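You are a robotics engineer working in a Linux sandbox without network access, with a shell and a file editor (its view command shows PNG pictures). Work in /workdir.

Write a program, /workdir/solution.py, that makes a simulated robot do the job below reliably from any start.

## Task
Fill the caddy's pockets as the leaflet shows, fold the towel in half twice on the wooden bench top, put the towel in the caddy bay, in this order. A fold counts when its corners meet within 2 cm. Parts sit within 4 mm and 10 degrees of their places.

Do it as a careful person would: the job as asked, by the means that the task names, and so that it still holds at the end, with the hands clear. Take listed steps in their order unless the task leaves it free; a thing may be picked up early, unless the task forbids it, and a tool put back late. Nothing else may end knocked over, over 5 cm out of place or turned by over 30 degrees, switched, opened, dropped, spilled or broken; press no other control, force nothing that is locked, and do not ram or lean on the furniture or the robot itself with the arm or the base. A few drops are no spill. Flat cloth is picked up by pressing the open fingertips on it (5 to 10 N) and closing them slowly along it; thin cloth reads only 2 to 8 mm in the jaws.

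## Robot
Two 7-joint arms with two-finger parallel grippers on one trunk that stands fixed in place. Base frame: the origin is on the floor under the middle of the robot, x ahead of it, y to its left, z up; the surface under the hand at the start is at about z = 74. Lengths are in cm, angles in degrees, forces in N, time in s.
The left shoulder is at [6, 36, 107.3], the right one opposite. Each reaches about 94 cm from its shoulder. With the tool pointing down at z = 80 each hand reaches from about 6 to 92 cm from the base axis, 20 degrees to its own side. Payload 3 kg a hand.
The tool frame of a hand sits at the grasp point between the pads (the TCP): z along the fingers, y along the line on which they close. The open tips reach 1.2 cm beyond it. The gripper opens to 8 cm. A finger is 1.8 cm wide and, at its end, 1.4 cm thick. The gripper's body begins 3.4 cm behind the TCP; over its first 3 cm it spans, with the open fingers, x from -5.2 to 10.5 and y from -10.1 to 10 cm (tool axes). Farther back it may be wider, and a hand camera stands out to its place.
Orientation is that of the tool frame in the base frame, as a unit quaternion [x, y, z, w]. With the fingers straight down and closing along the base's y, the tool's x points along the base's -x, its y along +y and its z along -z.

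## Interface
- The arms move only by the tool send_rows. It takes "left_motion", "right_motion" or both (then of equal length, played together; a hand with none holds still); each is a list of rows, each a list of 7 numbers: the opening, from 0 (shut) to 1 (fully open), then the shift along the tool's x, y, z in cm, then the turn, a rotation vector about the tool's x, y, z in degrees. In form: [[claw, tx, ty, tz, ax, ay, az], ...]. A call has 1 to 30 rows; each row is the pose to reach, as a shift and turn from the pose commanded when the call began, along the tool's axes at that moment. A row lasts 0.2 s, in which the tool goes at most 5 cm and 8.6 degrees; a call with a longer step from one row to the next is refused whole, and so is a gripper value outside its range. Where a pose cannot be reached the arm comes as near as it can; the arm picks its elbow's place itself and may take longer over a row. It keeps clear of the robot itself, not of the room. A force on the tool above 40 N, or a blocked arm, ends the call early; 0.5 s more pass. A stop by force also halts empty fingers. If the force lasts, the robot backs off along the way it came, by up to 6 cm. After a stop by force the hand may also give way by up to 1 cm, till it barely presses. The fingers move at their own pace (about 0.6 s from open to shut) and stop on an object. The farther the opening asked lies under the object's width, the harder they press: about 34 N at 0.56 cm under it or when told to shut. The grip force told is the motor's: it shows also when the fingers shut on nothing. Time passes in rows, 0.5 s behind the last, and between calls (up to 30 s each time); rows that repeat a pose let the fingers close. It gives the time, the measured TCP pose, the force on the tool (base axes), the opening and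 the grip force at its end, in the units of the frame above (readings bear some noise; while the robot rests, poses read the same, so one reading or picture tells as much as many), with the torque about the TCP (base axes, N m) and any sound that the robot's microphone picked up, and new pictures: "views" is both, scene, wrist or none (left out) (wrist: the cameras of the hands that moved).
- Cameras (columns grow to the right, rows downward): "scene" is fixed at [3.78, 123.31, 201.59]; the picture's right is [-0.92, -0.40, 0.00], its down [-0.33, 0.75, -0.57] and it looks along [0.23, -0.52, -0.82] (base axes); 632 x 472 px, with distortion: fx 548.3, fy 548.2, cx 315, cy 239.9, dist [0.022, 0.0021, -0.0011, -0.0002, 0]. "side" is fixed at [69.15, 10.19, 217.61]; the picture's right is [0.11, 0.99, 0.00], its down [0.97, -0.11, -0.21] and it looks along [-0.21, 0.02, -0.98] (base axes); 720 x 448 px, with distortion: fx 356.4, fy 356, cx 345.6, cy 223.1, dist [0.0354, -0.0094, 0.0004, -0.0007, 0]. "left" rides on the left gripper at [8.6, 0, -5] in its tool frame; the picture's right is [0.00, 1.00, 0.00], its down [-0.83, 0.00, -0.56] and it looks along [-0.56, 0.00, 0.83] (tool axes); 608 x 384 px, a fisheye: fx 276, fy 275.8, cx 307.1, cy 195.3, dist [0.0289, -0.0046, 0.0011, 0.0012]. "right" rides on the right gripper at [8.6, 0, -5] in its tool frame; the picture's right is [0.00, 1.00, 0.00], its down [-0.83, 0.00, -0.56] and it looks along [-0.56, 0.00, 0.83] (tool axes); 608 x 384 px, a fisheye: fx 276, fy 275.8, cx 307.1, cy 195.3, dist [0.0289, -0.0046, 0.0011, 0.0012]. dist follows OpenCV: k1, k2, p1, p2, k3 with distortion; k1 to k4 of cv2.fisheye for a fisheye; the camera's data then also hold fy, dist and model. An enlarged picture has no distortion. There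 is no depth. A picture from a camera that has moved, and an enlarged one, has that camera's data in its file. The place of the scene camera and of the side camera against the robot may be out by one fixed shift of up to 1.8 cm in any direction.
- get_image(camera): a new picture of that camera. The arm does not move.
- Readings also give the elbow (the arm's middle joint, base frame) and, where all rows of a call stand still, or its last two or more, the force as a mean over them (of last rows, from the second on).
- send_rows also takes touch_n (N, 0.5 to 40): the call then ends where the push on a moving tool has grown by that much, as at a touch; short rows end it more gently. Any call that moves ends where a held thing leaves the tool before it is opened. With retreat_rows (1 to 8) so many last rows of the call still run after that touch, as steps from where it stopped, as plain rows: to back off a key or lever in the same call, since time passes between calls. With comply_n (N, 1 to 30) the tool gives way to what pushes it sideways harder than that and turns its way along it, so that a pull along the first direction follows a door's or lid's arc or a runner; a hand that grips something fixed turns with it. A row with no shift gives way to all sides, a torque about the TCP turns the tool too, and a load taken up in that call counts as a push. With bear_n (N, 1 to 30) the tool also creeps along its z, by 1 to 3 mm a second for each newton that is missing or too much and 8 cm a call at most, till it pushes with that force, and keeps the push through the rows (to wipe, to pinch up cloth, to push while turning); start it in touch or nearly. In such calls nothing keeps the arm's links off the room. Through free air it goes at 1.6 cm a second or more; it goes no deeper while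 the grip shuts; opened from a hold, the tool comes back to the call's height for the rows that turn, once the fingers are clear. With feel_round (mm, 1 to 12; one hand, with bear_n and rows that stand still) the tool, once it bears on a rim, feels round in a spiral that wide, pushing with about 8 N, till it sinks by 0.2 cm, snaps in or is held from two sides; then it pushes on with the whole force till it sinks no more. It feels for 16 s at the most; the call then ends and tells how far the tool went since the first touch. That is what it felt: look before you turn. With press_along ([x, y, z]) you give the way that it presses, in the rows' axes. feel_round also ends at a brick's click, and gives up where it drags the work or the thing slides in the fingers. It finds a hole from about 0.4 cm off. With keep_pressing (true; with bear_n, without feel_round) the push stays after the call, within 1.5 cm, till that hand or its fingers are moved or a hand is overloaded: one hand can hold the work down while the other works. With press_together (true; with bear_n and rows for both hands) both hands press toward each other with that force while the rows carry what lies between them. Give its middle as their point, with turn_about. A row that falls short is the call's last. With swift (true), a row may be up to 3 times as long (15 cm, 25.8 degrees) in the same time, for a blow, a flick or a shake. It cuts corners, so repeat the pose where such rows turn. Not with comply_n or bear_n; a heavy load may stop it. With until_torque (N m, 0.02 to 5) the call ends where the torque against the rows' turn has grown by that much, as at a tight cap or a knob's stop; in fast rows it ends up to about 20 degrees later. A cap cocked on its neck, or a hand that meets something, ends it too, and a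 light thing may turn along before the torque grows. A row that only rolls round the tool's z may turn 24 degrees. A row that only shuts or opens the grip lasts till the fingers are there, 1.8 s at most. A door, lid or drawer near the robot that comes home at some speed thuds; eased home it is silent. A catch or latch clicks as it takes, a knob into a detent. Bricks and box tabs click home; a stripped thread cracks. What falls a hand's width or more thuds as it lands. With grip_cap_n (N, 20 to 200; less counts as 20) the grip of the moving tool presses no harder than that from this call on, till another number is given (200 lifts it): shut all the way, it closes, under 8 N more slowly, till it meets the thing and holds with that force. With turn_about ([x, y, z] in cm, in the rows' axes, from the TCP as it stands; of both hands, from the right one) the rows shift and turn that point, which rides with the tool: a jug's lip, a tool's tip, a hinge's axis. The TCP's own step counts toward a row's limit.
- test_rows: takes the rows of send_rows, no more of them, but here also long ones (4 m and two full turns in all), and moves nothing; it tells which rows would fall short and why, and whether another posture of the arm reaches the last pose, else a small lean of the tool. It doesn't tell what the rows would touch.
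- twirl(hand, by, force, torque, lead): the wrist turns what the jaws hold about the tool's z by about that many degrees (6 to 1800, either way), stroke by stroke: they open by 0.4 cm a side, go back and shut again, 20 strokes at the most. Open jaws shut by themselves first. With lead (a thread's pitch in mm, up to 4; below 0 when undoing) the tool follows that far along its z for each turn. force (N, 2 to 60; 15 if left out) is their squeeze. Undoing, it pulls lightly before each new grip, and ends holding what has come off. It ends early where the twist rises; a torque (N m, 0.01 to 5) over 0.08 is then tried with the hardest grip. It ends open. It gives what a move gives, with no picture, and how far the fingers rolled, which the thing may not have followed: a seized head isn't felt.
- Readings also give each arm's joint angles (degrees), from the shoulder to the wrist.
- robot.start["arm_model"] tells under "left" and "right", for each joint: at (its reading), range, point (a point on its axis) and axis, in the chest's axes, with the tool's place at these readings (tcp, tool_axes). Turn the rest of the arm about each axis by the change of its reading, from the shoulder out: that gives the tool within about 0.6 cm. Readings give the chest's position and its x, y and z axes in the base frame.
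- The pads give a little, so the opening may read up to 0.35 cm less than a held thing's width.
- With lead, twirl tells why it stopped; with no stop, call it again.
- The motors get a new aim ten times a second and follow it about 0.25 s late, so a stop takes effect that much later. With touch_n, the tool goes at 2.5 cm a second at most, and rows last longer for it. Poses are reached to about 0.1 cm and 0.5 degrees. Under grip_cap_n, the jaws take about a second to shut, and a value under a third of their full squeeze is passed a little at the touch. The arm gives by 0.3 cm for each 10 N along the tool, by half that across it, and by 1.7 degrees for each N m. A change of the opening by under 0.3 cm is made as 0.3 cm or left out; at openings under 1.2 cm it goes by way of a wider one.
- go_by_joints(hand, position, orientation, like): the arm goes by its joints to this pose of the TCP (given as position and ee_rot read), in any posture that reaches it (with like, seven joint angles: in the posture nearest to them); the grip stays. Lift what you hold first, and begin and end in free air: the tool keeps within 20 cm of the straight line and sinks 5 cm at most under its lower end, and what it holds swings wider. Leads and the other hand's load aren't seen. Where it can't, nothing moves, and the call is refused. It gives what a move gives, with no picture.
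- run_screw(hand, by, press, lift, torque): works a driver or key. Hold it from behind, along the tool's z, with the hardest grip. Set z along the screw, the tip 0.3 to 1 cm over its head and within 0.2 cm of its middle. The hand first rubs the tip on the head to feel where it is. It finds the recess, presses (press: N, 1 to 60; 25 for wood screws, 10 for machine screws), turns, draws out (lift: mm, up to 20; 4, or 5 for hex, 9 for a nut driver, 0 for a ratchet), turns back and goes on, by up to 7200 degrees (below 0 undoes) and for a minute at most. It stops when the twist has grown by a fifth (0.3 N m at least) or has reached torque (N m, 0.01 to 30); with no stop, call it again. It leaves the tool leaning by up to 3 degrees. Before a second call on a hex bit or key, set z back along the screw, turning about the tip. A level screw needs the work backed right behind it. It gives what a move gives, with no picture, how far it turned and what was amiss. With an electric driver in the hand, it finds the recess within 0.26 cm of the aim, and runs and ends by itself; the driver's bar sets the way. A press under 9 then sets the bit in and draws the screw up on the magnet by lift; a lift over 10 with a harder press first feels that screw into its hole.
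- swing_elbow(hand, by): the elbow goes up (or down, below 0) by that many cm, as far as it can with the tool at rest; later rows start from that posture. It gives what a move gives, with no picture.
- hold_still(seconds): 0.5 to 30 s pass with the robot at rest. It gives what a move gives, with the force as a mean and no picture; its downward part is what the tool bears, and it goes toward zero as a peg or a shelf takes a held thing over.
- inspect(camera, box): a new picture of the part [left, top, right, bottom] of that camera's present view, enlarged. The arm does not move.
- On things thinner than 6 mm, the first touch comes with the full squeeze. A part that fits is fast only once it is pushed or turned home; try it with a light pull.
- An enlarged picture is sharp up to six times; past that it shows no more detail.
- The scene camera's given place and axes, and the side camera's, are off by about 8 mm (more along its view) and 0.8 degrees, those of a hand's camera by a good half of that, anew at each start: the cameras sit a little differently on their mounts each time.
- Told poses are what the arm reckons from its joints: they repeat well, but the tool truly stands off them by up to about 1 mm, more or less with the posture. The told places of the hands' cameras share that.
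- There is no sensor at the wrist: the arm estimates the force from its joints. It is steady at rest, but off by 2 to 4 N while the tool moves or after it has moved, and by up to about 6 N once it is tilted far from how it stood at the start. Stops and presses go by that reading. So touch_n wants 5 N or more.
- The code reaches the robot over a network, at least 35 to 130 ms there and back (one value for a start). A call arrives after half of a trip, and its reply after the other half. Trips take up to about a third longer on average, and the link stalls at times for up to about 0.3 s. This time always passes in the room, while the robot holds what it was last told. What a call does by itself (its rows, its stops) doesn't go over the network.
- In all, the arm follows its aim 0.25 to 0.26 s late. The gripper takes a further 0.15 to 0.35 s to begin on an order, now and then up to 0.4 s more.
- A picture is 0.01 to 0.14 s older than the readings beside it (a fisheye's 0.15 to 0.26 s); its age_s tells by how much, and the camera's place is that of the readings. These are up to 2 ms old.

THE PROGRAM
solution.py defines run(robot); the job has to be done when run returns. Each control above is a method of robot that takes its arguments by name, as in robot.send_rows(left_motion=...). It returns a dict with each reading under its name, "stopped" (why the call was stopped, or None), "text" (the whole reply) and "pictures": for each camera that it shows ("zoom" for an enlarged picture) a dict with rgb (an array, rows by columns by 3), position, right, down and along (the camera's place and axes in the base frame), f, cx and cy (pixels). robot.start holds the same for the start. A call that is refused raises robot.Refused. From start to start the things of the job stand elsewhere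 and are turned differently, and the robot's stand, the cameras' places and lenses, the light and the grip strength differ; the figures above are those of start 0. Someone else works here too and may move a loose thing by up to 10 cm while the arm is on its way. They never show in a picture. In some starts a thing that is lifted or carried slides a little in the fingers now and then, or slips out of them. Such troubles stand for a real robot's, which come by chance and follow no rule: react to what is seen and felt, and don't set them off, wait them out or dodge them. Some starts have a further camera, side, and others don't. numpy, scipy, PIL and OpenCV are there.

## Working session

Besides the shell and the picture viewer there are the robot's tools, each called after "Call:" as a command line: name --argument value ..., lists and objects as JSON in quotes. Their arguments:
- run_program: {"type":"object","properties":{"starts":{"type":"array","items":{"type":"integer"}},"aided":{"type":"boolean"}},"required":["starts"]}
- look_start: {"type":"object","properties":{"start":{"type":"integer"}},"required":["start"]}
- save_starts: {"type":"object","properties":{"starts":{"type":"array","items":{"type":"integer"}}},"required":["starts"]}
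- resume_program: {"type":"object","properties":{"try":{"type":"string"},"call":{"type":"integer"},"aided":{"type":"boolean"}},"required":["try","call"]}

Start 0 reads:
time_s: 0.0
left_position: [50.12, 26.46, 108.3]
left_ee_rot: [-0.001, 1.0, 0.0, 0.0]
left_wrist_force: [0.0, 0.0, 0.0]
left_moment: [0.0, 0.0, 0.0]
left_width: 7.99
left_grip_force: 0.0
left_joint angles: [5.5, -17.1, 6.3, 135.3, 2.1, 61.7, 10.6]
left_elbow: [4.4, 35.19, 139.89]
right_position: [41.39, -58.63, 98.11]
right_ee_rot: [0.0, 1.0, 0.0, 0.0]
right_wrist_force: [0.0, 0.0, 0.0]
right_moment: [0.0, 0.0, 0.0]
right_width: 7.99
right_grip_force: 0.1
right_joint angles: [-29.9, -14.5, -2.7, 149.2, -1.0, 45.3, -31.9]
right_elbow: [5.89, -36.41, 140.01]
chest position: [-0.01, 0.0, 107.3]
chest axes: [[1.0, 0.0004, 0.0], [-0.0004, 1.0, 0.0], [0.0, 0.0, 1.0]]
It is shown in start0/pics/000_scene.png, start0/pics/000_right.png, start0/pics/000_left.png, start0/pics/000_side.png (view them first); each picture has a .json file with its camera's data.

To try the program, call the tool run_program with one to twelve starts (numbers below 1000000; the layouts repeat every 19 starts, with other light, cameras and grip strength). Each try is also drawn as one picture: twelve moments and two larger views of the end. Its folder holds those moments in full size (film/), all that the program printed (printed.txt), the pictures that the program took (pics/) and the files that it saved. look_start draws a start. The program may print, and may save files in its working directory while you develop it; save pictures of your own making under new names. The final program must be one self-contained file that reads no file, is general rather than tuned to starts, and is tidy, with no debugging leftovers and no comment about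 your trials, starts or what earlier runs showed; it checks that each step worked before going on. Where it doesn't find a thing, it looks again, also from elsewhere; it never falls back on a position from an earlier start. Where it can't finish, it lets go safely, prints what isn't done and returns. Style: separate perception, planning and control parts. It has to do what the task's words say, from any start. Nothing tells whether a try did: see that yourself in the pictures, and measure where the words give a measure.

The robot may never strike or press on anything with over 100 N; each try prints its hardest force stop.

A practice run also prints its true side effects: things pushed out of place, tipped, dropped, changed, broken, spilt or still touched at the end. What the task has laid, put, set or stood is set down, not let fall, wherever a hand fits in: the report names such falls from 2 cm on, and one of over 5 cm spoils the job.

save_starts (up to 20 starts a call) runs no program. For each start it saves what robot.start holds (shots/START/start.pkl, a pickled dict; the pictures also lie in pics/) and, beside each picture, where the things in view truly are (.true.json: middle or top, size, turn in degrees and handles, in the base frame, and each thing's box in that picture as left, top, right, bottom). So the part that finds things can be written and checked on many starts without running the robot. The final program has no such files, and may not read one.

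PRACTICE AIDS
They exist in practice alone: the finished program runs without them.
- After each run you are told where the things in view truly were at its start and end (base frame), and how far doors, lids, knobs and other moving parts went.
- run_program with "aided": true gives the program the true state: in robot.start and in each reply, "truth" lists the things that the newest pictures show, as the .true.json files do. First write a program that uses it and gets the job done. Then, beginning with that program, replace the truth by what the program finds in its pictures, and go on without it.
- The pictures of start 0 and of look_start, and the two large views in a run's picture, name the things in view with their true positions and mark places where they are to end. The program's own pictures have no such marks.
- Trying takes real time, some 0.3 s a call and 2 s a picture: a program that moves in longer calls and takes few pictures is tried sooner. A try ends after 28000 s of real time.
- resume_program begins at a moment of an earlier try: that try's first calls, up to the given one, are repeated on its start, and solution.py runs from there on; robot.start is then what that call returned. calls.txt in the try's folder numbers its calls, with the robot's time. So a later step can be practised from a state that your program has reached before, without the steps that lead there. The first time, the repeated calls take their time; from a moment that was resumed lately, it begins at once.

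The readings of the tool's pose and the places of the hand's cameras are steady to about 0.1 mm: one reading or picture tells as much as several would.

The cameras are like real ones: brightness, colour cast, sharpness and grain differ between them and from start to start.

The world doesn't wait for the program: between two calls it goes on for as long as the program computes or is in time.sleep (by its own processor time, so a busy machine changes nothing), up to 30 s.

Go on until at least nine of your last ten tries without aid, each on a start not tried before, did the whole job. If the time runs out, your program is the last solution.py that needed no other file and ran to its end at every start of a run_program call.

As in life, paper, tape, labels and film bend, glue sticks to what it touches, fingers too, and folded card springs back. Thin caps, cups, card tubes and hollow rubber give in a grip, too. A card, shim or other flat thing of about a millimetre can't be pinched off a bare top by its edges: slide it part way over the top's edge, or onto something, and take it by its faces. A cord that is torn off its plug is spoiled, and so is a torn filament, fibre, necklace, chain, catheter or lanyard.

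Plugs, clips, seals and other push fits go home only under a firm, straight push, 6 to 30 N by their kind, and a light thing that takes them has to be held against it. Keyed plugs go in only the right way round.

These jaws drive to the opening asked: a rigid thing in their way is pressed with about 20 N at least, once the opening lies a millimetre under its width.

```bash
cd /workdir; ls -laR . | head -50; cat start0/pics/*.json; nproc; free -g; python3 -V; pip list 2>/dev/null
```

```text
.:
total 16
drwxr-xr-x  4 agent agent 4096 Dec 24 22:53 .
drwxr-xr-x 22 root  root  4096 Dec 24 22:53 ..
drwxr-xr-x  2 agent agent 4096 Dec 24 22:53 pics
drwxr-xr-x  3 agent agent 4096 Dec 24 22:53 start0

./pics:
total 8
drwxr-xr-x 2 agent agent 4096 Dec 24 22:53 .
drwxr-xr-x 4 agent agent 4096 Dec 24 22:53 ..

./start0:
total 12
drwxr-xr-x 3 agent agent 4096 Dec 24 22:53 .
drwxr-xr-x 4 agent agent 4096 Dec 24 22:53 ..
drwxr-xr-x 2 agent agent 4096 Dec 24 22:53 pics

./start0/pics:
total 1636
drwxr-xr-x 2 agent agent   4096 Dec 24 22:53 .
drwxr-xr-x 3 agent agent   4096 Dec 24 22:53 ..
-rw-r--r-- 1 agent agent    270 Jan  1  1970 000_left.json
-rw-r--r-- 1 agent agent 361033 Jan  1  1970 000_left.png
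-rw-r--r-- 1 agent agent    271 Jan  1  1970 000_right.json
-rw-r--r-- 1 agent agent 299575 Jan  1  1970 000_right.png
-rw-r--r-- 1 agent agent    272 Jan  1  1970 000_scene.json
-rw-r--r-- 1 agent agent 463376 Jan  1  1970 000_scene.png
-rw-r--r-- 1 agent agent    274 Jan  1  1970 000_side.json
-rw-r--r-- 1 agent agent 514383 Jan  1  1970 000_side.png
{"position": [41.49, 26.42, 113.33], "right": [-0.0029, 1.0, -0.0004], "down": [0.8267, 0.0026, 0.5626], "along": [0.5626, 0.0013, -0.8267], "f": 276.0, "cx": 307.1, "cy": 195.3, "fy": 275.8, "dist": [0.0289, -0.0046, 0.0011, 0.0012], "model": "fisheye", "age_s": 0.208}{"position": [32.79, -58.58, 103.17], "right": [-0.0021, 1.0, -0.0003], "down": [0.8275, 0.0019, 0.5616], "along": [0.5616, 0.0009, -0.8275], "f": 276.0, "cx": 307.1, "cy": 195.3, "fy": 275.8, "dist": [0.0289, -0.0046, 0.0011, 0.0012], "model": "fisheye", "age_s": 0.192}{"position": [3.78, 123.31, 201.59], "right": [-0.9159, -0.4014, 0.0], "down": [-0.33, 0.7529, -0.5694], "along": [0.2286, -0.5215, -0.822], "f": 548.3, "cx": 315.0, "cy": 239.9, "fy": 548.2, "dist": [0.022, 0.0021, -0.0011, -0.0002, 0], "model": "radial", "age_s": 0.032}{"position": [69.15, 10.19, 217.61], "right": [0.1085, 0.9941, 0.0], "down": [0.9717, -0.1061, -0.2111], "along": [-0.2099, 0.0229, -0.9775], "f": 356.4, "cx": 345.6, "cy": 223.1, "fy": 356.0, "dist": [0.0354, -0.0094, 0.0004, -0.0007, 0], "model": "radial", "age_s": 0.037}2
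               total        used        free      shared  buff/cache   available
Mem:               3           0           3           0           0           3
Swap:              0           0           0
Python 3.13.15
```

View /workdir/start0/pics/000_scene.png

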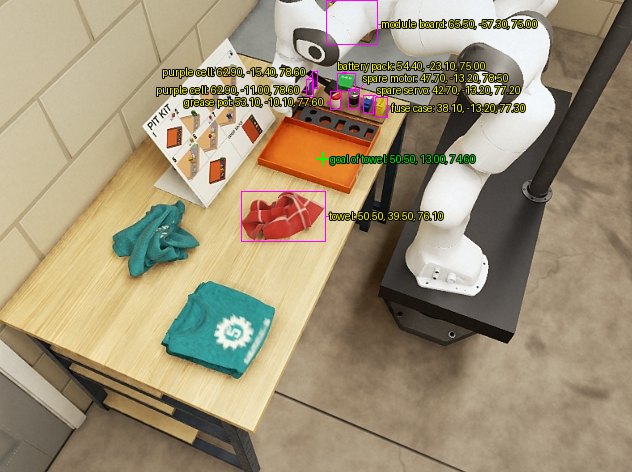

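View /workdir/start0/pics/000_right.png

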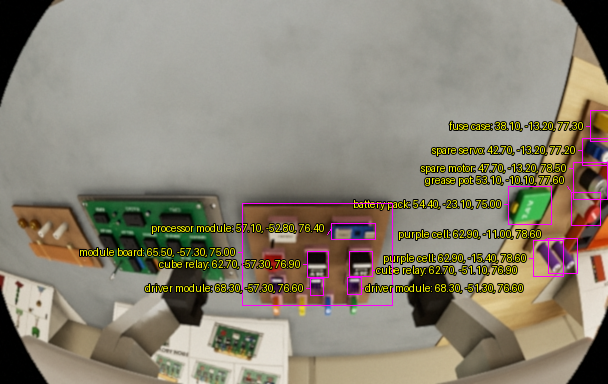

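View /workdir/start0/pics/000_left.png

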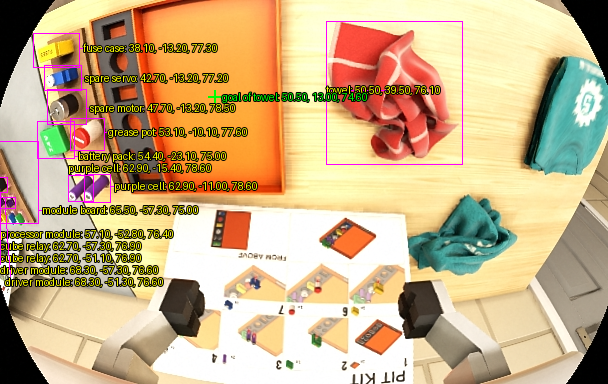

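View /workdir/start0/pics/000_side.png

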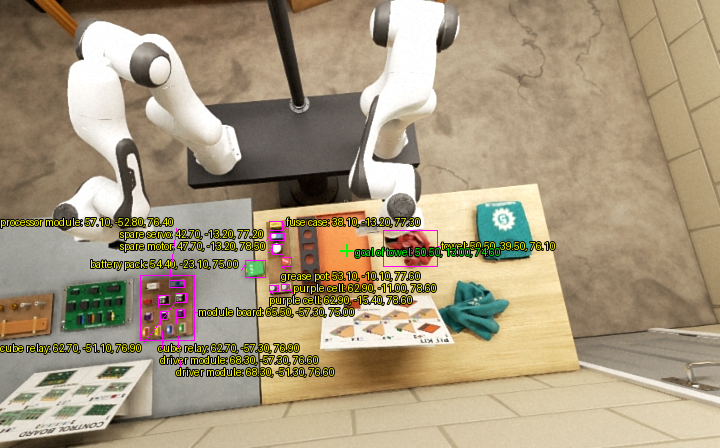

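Call:
save_starts --starts '[0,1,2,3,4,5,6,7,8,9,10,11,12,13,14,15,16,17,18]'

```text
shots/0: start.pkl, pics/000_scene.true.json, pics/000_right.true.json, pics/000_left.true.json, pics/000_side.true.json
shots/1: start.pkl, pics/000_scene.true.json, pics/000_right.true.json, pics/000_left.true.json, pics/000_side.true.json
shots/2: start.pkl, pics/000_scene.true.json, pics/000_right.true.json, pics/000_left.true.json, pics/000_side.true.json
shots/3: start.pkl, pics/000_scene.true.json, pics/000_right.true.json, pics/000_left.true.json, pics/000_side.true.json
shots/4: start.pkl, pics/000_scene.true.json, pics/000_right.true.json, pics/000_left.true.json, pics/000_side.true.json
shots/5: start.pkl, pics/000_scene.true.json, pics/000_right.true.json, pics/000_left.true.json, pics/000_side.true.json
shots/6: start.pkl, pics/000_scene.true.json, pics/000_right.true.json, pics/000_left.true.json, pics/000_side.true.json
shots/7: start.pkl, pics/000_scene.true.json, pics/000_right.true.json, pics/000_left.true.json, pics/000_side.true.json
shots/8: start.pkl, pics/000_scene.true.json, pics/000_right.true.json, pics/000_left.true.json, pics/000_side.true.json
shots/9: start.pkl, pics/000_scene.true.json, pics/000_right.true.json, pics/000_left.true.json, pics/000_side.true.json
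shots/10: start.pkl, pics/000_scene.true.json, pics/000_right.true.json, pics/000_left.true.json, pics/000_side.true.json
shots/11: start.pkl, pics/000_scene.true.json, pics/000_right.true.json, pics/000_left.true.json, pics/000_side.true.json
shots/12: start.pkl, pics/000_scene.true.json, pics/000_right.true.json, pics/000_left.true.json, pics/000_side.true.json
shots/13: start.pkl, pics/000_scene.true.json, pics/000_right.true.json, pics/000_left.true.json, pics/000_side.true.json
shots/14: start.pkl, pics/000_scene.true.json, pics/000_right.true.json, pics/000_left.true.json, pics/000_side.true.json
shots/15: start.pkl, pics/000_scene.true.json, pics/000_right.true.json, pics/000_left.true.json, pics/000_side.true.json
shots/16: start.pkl, pics/000_scene.true.json, pics/000_right.true.json, pics/000_left.true.json, pics/000_side.true.json
shots/17: start.pkl, pics/000_scene.true.json, pics/000_right.true.json, pics/000_left.true.json, pics/000_side.true.json
shots/18: start.pkl, pics/000_scene.true.json, pics/000_right.true.json, pics/000_left.true.json, pics/000_side.true.json
```

```bash
cd /workdir; ls -R shots | head -40; ls pics | head; python3 -c "
import numpy, scipy, cv2, PIL; print(numpy.__version__, scipy.__version__, cv2.__version__, PIL.__version__)"; python3 -c "import matplotlib; print(matplotlib.__version__)"; python3 -c "import torch"; python3 -c "import sklearn"; which gcc g++
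```

```text
shots:
0
1
10
11
12
13
14
15
16
17
18
2
3
4
5
6
7
8
9

shots/0:
pics
start.pkl

shots/0/pics:
000_left.json
000_left.png
000_left.true.json
000_right.json
000_right.png
000_right.true.json
000_scene.json
000_scene.png
000_scene.true.json
000_side.json
000_side.png
000_side.true.json

shots/1:
2.3.5 1.16.1 4.12.0 12.3.0Traceback (most recent call last):
  File "<string>", line 1, in <module>
    import matplotlib; print(matplotlib.__version__)
    ^^^^^^^^^^^^^^^^^
ModuleNotFoundError: No module named 'matplotlib'
Traceback (most recent call last):
  File "<string>", line 1, in <module>
    import torch
ModuleNotFoundError: No module named 'torch'
Traceback (most recent call last):
  File "<string>", line 1, in <module>
    import sklearn
ModuleNotFoundError: No module named 'sklearn'
which: no gcc in (/usr/local/sbin:/usr/local/bin:/usr/sbin:/usr/bin:/sbin:/bin)
which: no g++ in (/usr/local/sbin:/usr/local/bin:/usr/sbin:/usr/bin:/sbin:/bin)
```

```bash
cd /workdir; for f in shots/0/pics/*.true.json; do echo $f; cat $f; echo; done; python3 -c "
import pickle
d=pickle.load(open('shots/0/start.pkl','rb'))
for k,v in d.items():
    if k=='pictures':
        for c,p in v.items(): print(c,{a:(b if a!='rgb' else b.shape) for a,b in p.items()})
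    else: print(k,repr(v))
"
```

```text
shots/0/pics/000_left.true.json
{"time_s": 0.0, "things": [{"name": "spare servo", "centre": [42.7, -13.2, 77.2], "size": [5.4, 2.0, 4.2], "yaw": -90.0, "tilt": 0, "foot_top_z": [75.1, 79.3], "box": [44, 65, 81, 90]}, {"name": "grease pot", "centre": [53.1, -10.1, 77.6], "size": [3.2, 3.2, 5.0], "yaw": -118.0, "tilt": 0, "foot_top_z": [75.1, 80.1], "box": [70, 118, 104, 150]}, {"name": "fuse case", "centre": [38.1, -13.2, 77.3], "size": [4.5, 2.3, 4.4], "yaw": -90.0, "tilt": 0, "foot_top_z": [75.1, 79.5], "box": [33, 33, 79, 67]}, {"name": "spare motor", "centre": [47.7, -13.2, 78.5], "size": [3.6, 3.6, 6.8], "yaw": -90.0, "tilt": 0, "foot_top_z": [75.1, 81.9], "box": [47, 89, 86, 124]}, {"name": "purple cell", "centre": [62.9, -11.0, 78.6], "size": [2.1, 2.1, 7.0], "yaw": -90.0, "tilt": 0, "foot_top_z": [75.1, 82.1], "box": [84, 174, 110, 202]}, {"name": "purple cell", "centre": [62.9, -15.4, 78.6], "size": [2.1, 2.1, 7.0], "yaw": -90.0, "tilt": 0, "foot_top_z": [75.1, 82.1], "box": [68, 175, 93, 201]}, {"name": "battery pack", "centre": [54.4, -23.1, 75.0], "size": [5.6, 2.0, 7.2], "yaw": -175.0, "tilt": 90, "foot_top_z": [74.0, 76.0], "box": [37, 121, 74, 158]}, {"name": "towel", "centre": [50.5, 39.5, 76.1], "corners": [[40.3, 40.3, 76.7], [43.1, 29.8, 74.1], [59.7, 38.9, 75.8], [53.2, 50.4, 75.6]], "top_z": 81.2, "own_corners": [[55.9, 37.6, 74.1], [53.2, 50.4, 75.6], [51.2, 48.2, 74.1], [39.9, 30.4, 74.1]], "lies_open": 0.25, "box": [326, 21, 462, 164]}, {"name": "wooden bench top", "top": [67.5, 37.0, 74.0], "size": [118.0, 72.0], "yaw": 90.0}, {"name": "caddy bay", "top": [50.5, 13.0, 74.6], "size": [19.6, 29.8], "yaw": -90.0}, {"name": "processor module", "centre": [57.1, -52.8, 76.4], "size": [5.7, 2.2, 2.2], "yaw": -90.0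, "tilt": 0, "foot_top_z": [75.3, 77.5], "box": [-16, 159, -3, 170]}, {"name": "cube relay", "centre": [62.7, -57.3, 76.9], "size": [2.8, 2.8, 3.3], "yaw": -90.0, "tilt": 0, "foot_top_z": [75.3, 78.6], "box": [-17, 178, -4, 192]}, {"name": "cube relay", "centre": [62.7, -51.1, 76.9], "size": [2.8, 2.8, 3.3], "yaw": -90.0, "tilt": 0, "foot_top_z": [75.3, 78.6], "box": [-7, 177, 7, 192]}, {"name": "module board", "centre": [65.5, -57.3, 75.0], "size": [19.6, 22.4, 2.1], "yaw": -90.0, "tilt": 0, "foot_top_z": [74.0, 76.1], "box": [-17, 141, 38, 223]}, {"name": "driver module", "centre": [68.3, -57.3, 76.6], "size": [2.0, 2.6, 2.7], "yaw": -90.0, "tilt": 0, "foot_top_z": [75.3, 78.0], "box": [-4, 197, 5, 208]}, {"name": "driver module", "centre": [68.3, -51.3, 76.6], "size": [2.0, 2.6, 2.7], "yaw": -90.0, "tilt": 0, "foot_top_z": [75.3, 78.0], "box": [5, 197, 15, 208]}]}
shots/0/pics/000_right.true.json
{"time_s": 0.0, "things": [{"name": "spare servo", "centre": [42.7, -13.2, 77.2], "size": [5.4, 2.0, 4.2], "yaw": -90.0, "tilt": 0, "foot_top_z": [75.1, 79.3], "box": [582, 138, 616, 165]}, {"name": "grease pot", "centre": [53.1, -10.1, 77.6], "size": [3.2, 3.2, 5.0], "yaw": -118.0, "tilt": 0, "foot_top_z": [75.1, 80.1], "box": [571, 192, 600, 225]}, {"name": "fuse case", "centre": [38.1, -13.2, 77.3], "size": [4.5, 2.3, 4.4], "yaw": -90.0, "tilt": 0, "foot_top_z": [75.1, 79.5], "box": [590, 110, 628, 141]}, {"name": "spare motor", "centre": [47.7, -13.2, 78.5], "size": [3.6, 3.6, 6.8], "yaw": -90.0, "tilt": 0, "foot_top_z": [75.1, 81.9], "box": [573, 162, 607, 199]}, {"name": "purple cell", "centre": [62.9, -11.0, 78.6], "size": [2.1, 2.1, 7.0], "yaw": -90.0, "tilt": 0, "foot_top_z": [75.1, 82.1], "box": [548, 238, 577, 273]}, {"name": "purple cell", "centre": [62.9, -15.4,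 78.6], "size": [2.1, 2.1, 7.0], "yaw": -90.0, "tilt": 0, "foot_top_z": [75.1, 82.1], "box": [533, 240, 563, 276]}, {"name": "battery pack", "centre": [54.4, -23.1, 75.0], "size": [5.6, 2.0, 7.2], "yaw": -175.0, "tilt": 90, "foot_top_z": [74.0, 76.0], "box": [508, 186, 551, 224]}, {"name": "towel", "centre": [50.5, 39.5, 76.1], "corners": [[40.3, 40.3, 76.7], [43.1, 29.8, 74.1], [59.7, 38.9, 75.8], [53.2, 50.4, 75.6]], "top_z": 81.2, "own_corners": [[55.9, 37.6, 74.1], [53.2, 50.4, 75.6], [51.2, 48.2, 74.1], [39.9, 30.4, 74.1]], "lies_open": 0.25}, {"name": "wooden bench top", "top": [67.5, 37.0, 74.0], "size": [118.0, 72.0], "yaw": 90.0}, {"name": "caddy bay", "top": [50.5, 13.0, 74.6], "size": [19.6, 29.8], "yaw": -90.0}, {"name": "processor module", "centre": [57.1, -52.8, 76.4], "size": [5.7, 2.2, 2.2], "yaw": -90.0, "tilt": 0, "foot_top_z": [75.3, 77.5], "box": [331, 223, 375, 239]}, {"name": "cube relay", "centre": [62.7, -57.3, 76.9], "size": [2.8, 2.8, 3.3], "yaw": -90.0, "tilt": 0, "foot_top_z": [75.3, 78.6], "box": [307, 251, 328, 277]}, {"name": "cube relay", "centre": [62.7, -51.1, 76.9], "size": [2.8, 2.8, 3.3], "yaw": -90.0, "tilt": 0, "foot_top_z": [75.3, 78.6], "box": [349, 251, 372, 276]}, {"name": "module board", "centre": [65.5, -57.3, 75.0], "size": [19.6, 22.4, 2.1], "yaw": -90.0, "tilt": 0, "foot_top_z": [74.0, 76.1], "box": [242, 203, 392, 305]}, {"name": "driver module", "centre": [68.3, -57.3, 76.6], "size": [2.0, 2.6, 2.7], "yaw": -90.0, "tilt": 0, "foot_top_z": [75.3, 78.0], "box": [310, 278, 323, 295]}, {"name": "driver module", "centre": [68.3, -51.3, 76.6], "size": [2.0, 2.6, 2.7], "yaw": -90.0, "tilt": 0, "foot_top_z": [75.3, 78.0], "box": [347, 277, 361, 294]}]}
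shots/0/pics/000_scene.true.json
{"time_s": 0.0, "things": [{"name": "spare servo", "centre": [42.7, -13.2, 77.2], "size": [5.4, 2.0, 4.2], "yaw": -90.0, "tilt": 0, "foot_top_z": [75.1, 79.3], "box": [363, 95, 373, 113]}, {"name": "grease pot", "centre": [53.1, -10.1, 77.6], "size": [3.2, 3.2, 5.0], "yaw": -118.0, "tilt": 0, "foot_top_z": [75.1, 80.1], "box": [330, 91, 341, 109]}, {"name": "fuse case", "centre": [38.1, -13.2, 77.3], "size": [4.5, 2.3, 4.4], "yaw": -90.0, "tilt": 0, "foot_top_z": [75.1, 79.5], "box": [375, 97, 387, 117]}, {"name": "spare motor", "centre": [47.7, -13.2, 78.5], "size": [3.6, 3.6, 6.8], "yaw": -90.0, "tilt": 0, "foot_top_z": [75.1, 81.9], "box": [348, 89, 359, 108]}, {"name": "purple cell", "centre": [62.9, -11.0, 78.6], "size": [2.1, 2.1, 7.0], "yaw": -90.0, "tilt": 0, "foot_top_z": [75.1, 82.1], "box": [306, 79, 313, 96]}, {"name": "purple cell", "centre": [62.9, -15.4, 78.6], "size": [2.1, 2.1, 7.0], "yaw": -90.0, "tilt": 0, "foot_top_z": [75.1, 82.1], "box": [312, 71, 317, 88]}, {"name": "battery pack", "centre": [54.4, -23.1, 75.0], "size": [5.6, 2.0, 7.2], "yaw": -175.0, "tilt": 90, "foot_top_z": [74.0, 76.0], "box": [337, 73, 355, 91]}, {"name": "towel", "centre": [50.5, 39.5, 76.1], "corners": [[40.3, 40.3, 76.7], [43.1, 29.8, 74.1], [59.7, 38.9, 75.8], [53.2, 50.4, 75.6]], "top_z": 81.2, "own_corners": [[55.9, 37.6, 74.1], [53.2, 50.4, 75.6], [51.2, 48.2, 74.1], [39.9, 30.4, 74.1]], "lies_open": 0.25, "box": [241, 191, 325, 241]}, {"name": "wooden bench top", "top": [67.5, 37.0, 74.0], "size": [118.0, 72.0], "yaw": 90.0}, {"name": "caddy bay", "top": [50.5, 13.0, 74.6], "size": [19.6, 29.8], "yaw": -90.0}, {"name": "processor module", "centre": [57.1, -52.8, 76.4], "size": [5.7, 2.2, 2.2], "yaw": -90.0, "tilt": 0, "foot_top_z": [75.3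, 77.5]}, {"name": "cube relay", "centre": [62.7, -57.3, 76.9], "size": [2.8, 2.8, 3.3], "yaw": -90.0, "tilt": 0, "foot_top_z": [75.3, 78.6]}, {"name": "cube relay", "centre": [62.7, -51.1, 76.9], "size": [2.8, 2.8, 3.3], "yaw": -90.0, "tilt": 0, "foot_top_z": [75.3, 78.6]}, {"name": "module board", "centre": [65.5, -57.3, 75.0], "size": [19.6, 22.4, 2.1], "yaw": -90.0, "tilt": 0, "foot_top_z": [74.0, 76.1], "box": [326, 0, 377, 44]}, {"name": "driver module", "centre": [68.3, -57.3, 76.6], "size": [2.0, 2.6, 2.7], "yaw": -90.0, "tilt": 0, "foot_top_z": [75.3, 78.0]}, {"name": "driver module", "centre": [68.3, -51.3, 76.6], "size": [2.0, 2.6, 2.7], "yaw": -90.0, "tilt": 0, "foot_top_z": [75.3, 78.0]}]}
shots/0/pics/000_side.true.json
{"time_s": 0.0, "things": [{"name": "spare servo", "centre": [42.7, -13.2, 77.2], "size": [5.4, 2.0, 4.2], "yaw": -90.0, "tilt": 0, "foot_top_z": [75.1, 79.3], "box": [270, 233, 284, 240]}, {"name": "grease pot", "centre": [53.1, -10.1, 77.6], "size": [3.2, 3.2, 5.0], "yaw": -118.0, "tilt": 0, "foot_top_z": [75.1, 80.1], "box": [281, 257, 291, 266]}, {"name": "fuse case", "centre": [38.1, -13.2, 77.3], "size": [4.5, 2.3, 4.4], "yaw": -90.0, "tilt": 0, "foot_top_z": [75.1, 79.5], "box": [269, 221, 282, 230]}, {"name": "spare motor", "centre": [47.7, -13.2, 78.5], "size": [3.6, 3.6, 6.8], "yaw": -90.0, "tilt": 0, "foot_top_z": [75.1, 81.9], "box": [272, 244, 283, 254]}, {"name": "purple cell", "centre": [62.9, -11.0, 78.6], "size": [2.1, 2.1, 7.0], "yaw": -90.0, "tilt": 0, "foot_top_z": [75.1, 82.1], "box": [281, 284, 289, 290]}, {"name": "purple cell", "centre": [62.9, -15.4, 78.6], "size": [2.1, 2.1, 7.0], "yaw": -90.0, "tilt": 0, "foot_top_z": [75.1, 82.1], "box": [269, 285, 278, 291]}, {"name": "battery pack", "centre": [54.4, -23.1, 75.0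], "size": [5.6, 2.0, 7.2], "yaw": -175.0, "tilt": 90, "foot_top_z": [74.0, 76.0], "box": [245, 260, 265, 277]}, {"name": "towel", "centre": [50.5, 39.5, 76.1], "corners": [[40.3, 40.3, 76.7], [43.1, 29.8, 74.1], [59.7, 38.9, 75.8], [53.2, 50.4, 75.6]], "top_z": 81.2, "own_corners": [[55.9, 37.6, 74.1], [53.2, 50.4, 75.6], [51.2, 48.2, 74.1], [39.9, 30.4, 74.1]], "lies_open": 0.25, "box": [383, 230, 437, 266]}, {"name": "wooden bench top", "top": [67.5, 37.0, 74.0], "size": [118.0, 72.0], "yaw": 90.0}, {"name": "caddy bay", "top": [50.5, 13.0, 74.6], "size": [19.6, 29.8], "yaw": -90.0}, {"name": "processor module", "centre": [57.1, -52.8, 76.4], "size": [5.7, 2.2, 2.2], "yaw": -90.0, "tilt": 0, "foot_top_z": [75.3, 77.5], "box": [169, 280, 184, 287]}, {"name": "cube relay", "centre": [62.7, -57.3, 76.9], "size": [2.8, 2.8, 3.3], "yaw": -90.0, "tilt": 0, "foot_top_z": [75.3, 78.6], "box": [158, 295, 169, 304]}, {"name": "cube relay", "centre": [62.7, -51.1, 76.9], "size": [2.8, 2.8, 3.3], "yaw": -90.0, "tilt": 0, "foot_top_z": [75.3, 78.6], "box": [175, 293, 186, 302]}, {"name": "module board", "centre": [65.5, -57.3, 75.0], "size": [19.6, 22.4, 2.1], "yaw": -90.0, "tilt": 0, "foot_top_z": [74.0, 76.1], "box": [140, 275, 194, 340]}, {"name": "driver module", "centre": [68.3, -57.3, 76.6], "size": [2.0, 2.6, 2.7], "yaw": -90.0, "tilt": 0, "foot_top_z": [75.3, 78.0], "box": [160, 311, 167, 319]}, {"name": "driver module", "centre": [68.3, -51.3, 76.6], "size": [2.0, 2.6, 2.7], "yaw": -90.0, "tilt": 0, "foot_top_z": [75.3, 78.0], "box": [176, 309, 184, 317]}]}
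stopped None
text 'time_s: 0.0\nleft_position: [50.12, 26.46, 108.3]\nleft_ee_rot: [-0.001, 1.0, 0.0, 0.0]\nleft_wrist_force: [0.0, 0.0, 0.0]\nleft_moment: [0.0, 0.0, 0.0]\nleft_width: 7.99\nleft_grip_force: 0.0\nleft_joint angles: [5.5, -17.1, 6.3, 135.3, 2.1, 61.7, 10.6]\nleft_elbow: [4.4, 35.19, 139.89]\nright_position: [41.39, -58.63, 98.11]\nright_ee_rot: [0.0, 1.0, 0.0, 0.0]\nright_wrist_force: [0.0, 0.0, 0.0]\nright_moment: [0.0, 0.0, 0.0]\nright_width: 7.99\nright_grip_force: 0.1\nright_joint angles: [-29.9, -14.5, -2.7, 149.2, -1.0, 45.3, -31.9]\nright_elbow: [5.89, -36.41, 140.01]\nchest position: [-0.01, 0.0, 107.3]\nchest axes: [[1.0, 0.0004, 0.0], [-0.0004, 1.0, 0.0], [0.0, 0.0, 1.0]]'
time_s 0.0
left_position [50.12, 26.46, 108.3]
left_ee_rot [-0.001, 1.0, 0.0, 0.0]
left_wrist_force [0.0, 0.0, 0.0]
left_moment [0.0, 0.0, 0.0]
left_width 7.99
left_grip_force 0.0
left_joint angles [5.5, -17.1, 6.3, 135.3, 2.1, 61.7, 10.6]
left_elbow [4.4, 35.19, 139.89]
right_position [41.39, -58.63, 98.11]
right_ee_rot [0.0, 1.0, 0.0, 0.0]
right_wrist_force [0.0, 0.0, 0.0]
right_moment [0.0, 0.0, 0.0]
right_width 7.99
right_grip_force 0.1
right_joint angles [-29.9, -14.5, -2.7, 149.2, -1.0, 45.3, -31.9]
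right_elbow [5.89, -36.41, 140.01]
chest position [-0.01, 0.0, 107.3]
chest axes [[1.0, 0.0004, 0.0], [-0.0004, 1.0, 0.0], [0.0, 0.0, 1.0]]
scene {'position': array([  3.78, 123.31, 201.59]), 'right': array([-0.9159, -0.4014,  0.    ]), 'down': array([-0.33  ,  0.7529, -0.5694]), 'along': array([ 0.2286, -0.5215, -0.822 ]), 'f': 548.3, 'cx': 315.0, 'cy': 239.9, 'fy': 548.2, 'dist': array([ 0.022 ,  0.0021, -0.0011, -0.0002,  0.    ]), 'model': 'radial', 'age_s': 0.032, 'rgb': (472, 632, 3)}
right {'position': array([ 32.79, -58.58, 103.17]), 'right': array([-2.1e-03,  1.0e+00, -3.0e-04]), 'down': array([0.8275, 0.0019, 0.5616]), 'along': array([ 0.5616,  0.0009, -0.8275]), 'f': 276.0, 'cx': 307.1, 'cy': 195.3, 'fy': 275.8, 'dist': array([ 0.0289, -0.0046,  0.0011,  0.0012]), 'model': 'fisheye', 'age_s': 0.192, 'rgb': (384, 608, 3)}
left {'position': array([ 41.49,  26.42, 113.33]), 'right': array([-2.9e-03,  1.0e+00, -4.0e-04]), 'down': array([0.8267, 0.0026, 0.5626]), 'along': array([ 0.5626,  0.0013, -0.8267]), 'f': 276.0, 'cx': 307.1, 'cy': 195.3, 'fy': 275.8, 'dist': array([ 0.0289, -0.0046,  0.0011,  0.0012]), 'model': 'fisheye', 'age_s': 0.208, 'rgb': (384, 608, 3)}
side {'position': array([ 69.15,  10.19, 217.61]), 'right': array([0.1085, 0.9941, 0.    ]), 'down': array([ 0.9717, -0.1061, -0.2111]), 'along': array([-0.2099,  0.0229, -0.9775]), 'f': 356.4, 'cx': 345.6, 'cy': 223.1, 'fy': 356.0, 'dist': array([ 0.0354, -0.0094,  0.0004, -0.0007,  0.    ]), 'model': 'radial', 'age_s': 0.037, 'rgb': (448, 720, 3)}
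arm_model {'left': {'at': [5.47, -17.13, 6.32, 135.32, 2.1, 61.71, 10.56], 'range': [[-164.0, 164.0], [-99.0, 99.0], [-164.0, 164.0], [6.0, 174.0], [-164.0, 164.0], [-33.0, 179.0], [-209.0, 119.0]], 'point': [[6.0, 36.0, 0.0], [6.0, 36.0, 0.0], [-3.27, 36.89, 30.2], [4.45, 35.24, 32.61], [41.49, 28.06, 21.69], [41.49, 28.06, 21.69], [50.14, 26.45, 10.99]], 'axis': [[0.0, 0.0, -1.0], [0.0953, 0.9955, 0.0], [0.2932, -0.0281, -0.9556], [0.1994, 0.9794, 0.0324], [-0.8659, 0.1606, 0.4737], [0.1824, 0.9832, 0.0001], [-0.0004, 0.0, 1.0]], 'slides': [False, False, False, False, False, False, False], 'tcp': [50.14, 26.45, 0.99], 'tool_axes': [[-1.0, -0.0009, -0.0004], [-0.0009, 1.0, 0.0], [0.0004, 0.0, -1.0]]}, 'right': {'at': [-29.94, -14.5, -2.71, 149.17, -0.95, 45.33, -31.91], 'range': [[-164.0, 164.0], [-99.0, 99.0], [-164.0, 164.0], [6.0, 174.0], [-164.0, 164.0], [-33.0, 179.0], [-209.0, 119.0]], 'point': [[6.0, -36.0, 0.0], [6.0, -36.0, 0.0], [-0.85, -32.05, 30.59], [5.86, -36.37, 32.66], [33.9, -53.98, 11.52], [33.9, -53.98, 11.52], [41.37, -58.63, 0.82]], 'axis': [[0.0, 0.0, 1.0], [0.4991, 0.8665, 0.0], [-0.2169, 0.1249, 0.9682], [0.5382, 0.8427, 0.0118], [0.6037, -0.3757, -0.7032], [0.5284, 0.849, 0.0], [-0.0002, 0.0002, -1.0]], 'slides': [False, False, False, False, False, False, False], 'tcp': [41.36, -58.62, -9.18], 'tool_axes': [[-1.0, -0.0002, 0.0002], [-0.0002, 1.0, 0.0002], [-0.0002, 0.0002, -1.0]]}}
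```

```bash
cd /workdir; mkdir -p v; python3 -c "
from PIL import Image, ImageDraw
import os
for cam in ['scene','side','left','right']:
  for part,rng in enumerate([range(0,9),range(9,19)]):
    ims=[]
    for s in rng:
        p=f'shots/{s}/pics/000_{cam}.png'
        if os.path.exists(p):
            im=Image.open(p).convert('RGB'); ImageDraw.Draw(im).text((5,5),str(s),fill=(255,0,255),font_size=24); ims.append(im)
    w=max(i.width for i in ims);h=max(i.height for i in ims)
    n=3; m=(len(ims)+2)//3
    M=Image.new('RGB',(w*n,h*m))
    for i,im in enumerate(ims): M.paste(im,((i%n)*w,(i//n)*h))
    M.save(f'v/m_{cam}_{part}.jpg',quality=90); print(cam,len(ims),M.size)
"
```

```text
scene 9 (1896, 1416)
scene 10 (1896, 1888)
side 9 (2160, 1344)
side 10 (2160, 1792)
left 9 (1824, 1152)
left 10 (1824, 1536)
right 9 (1824, 1152)
right 10 (1824, 1536)
```

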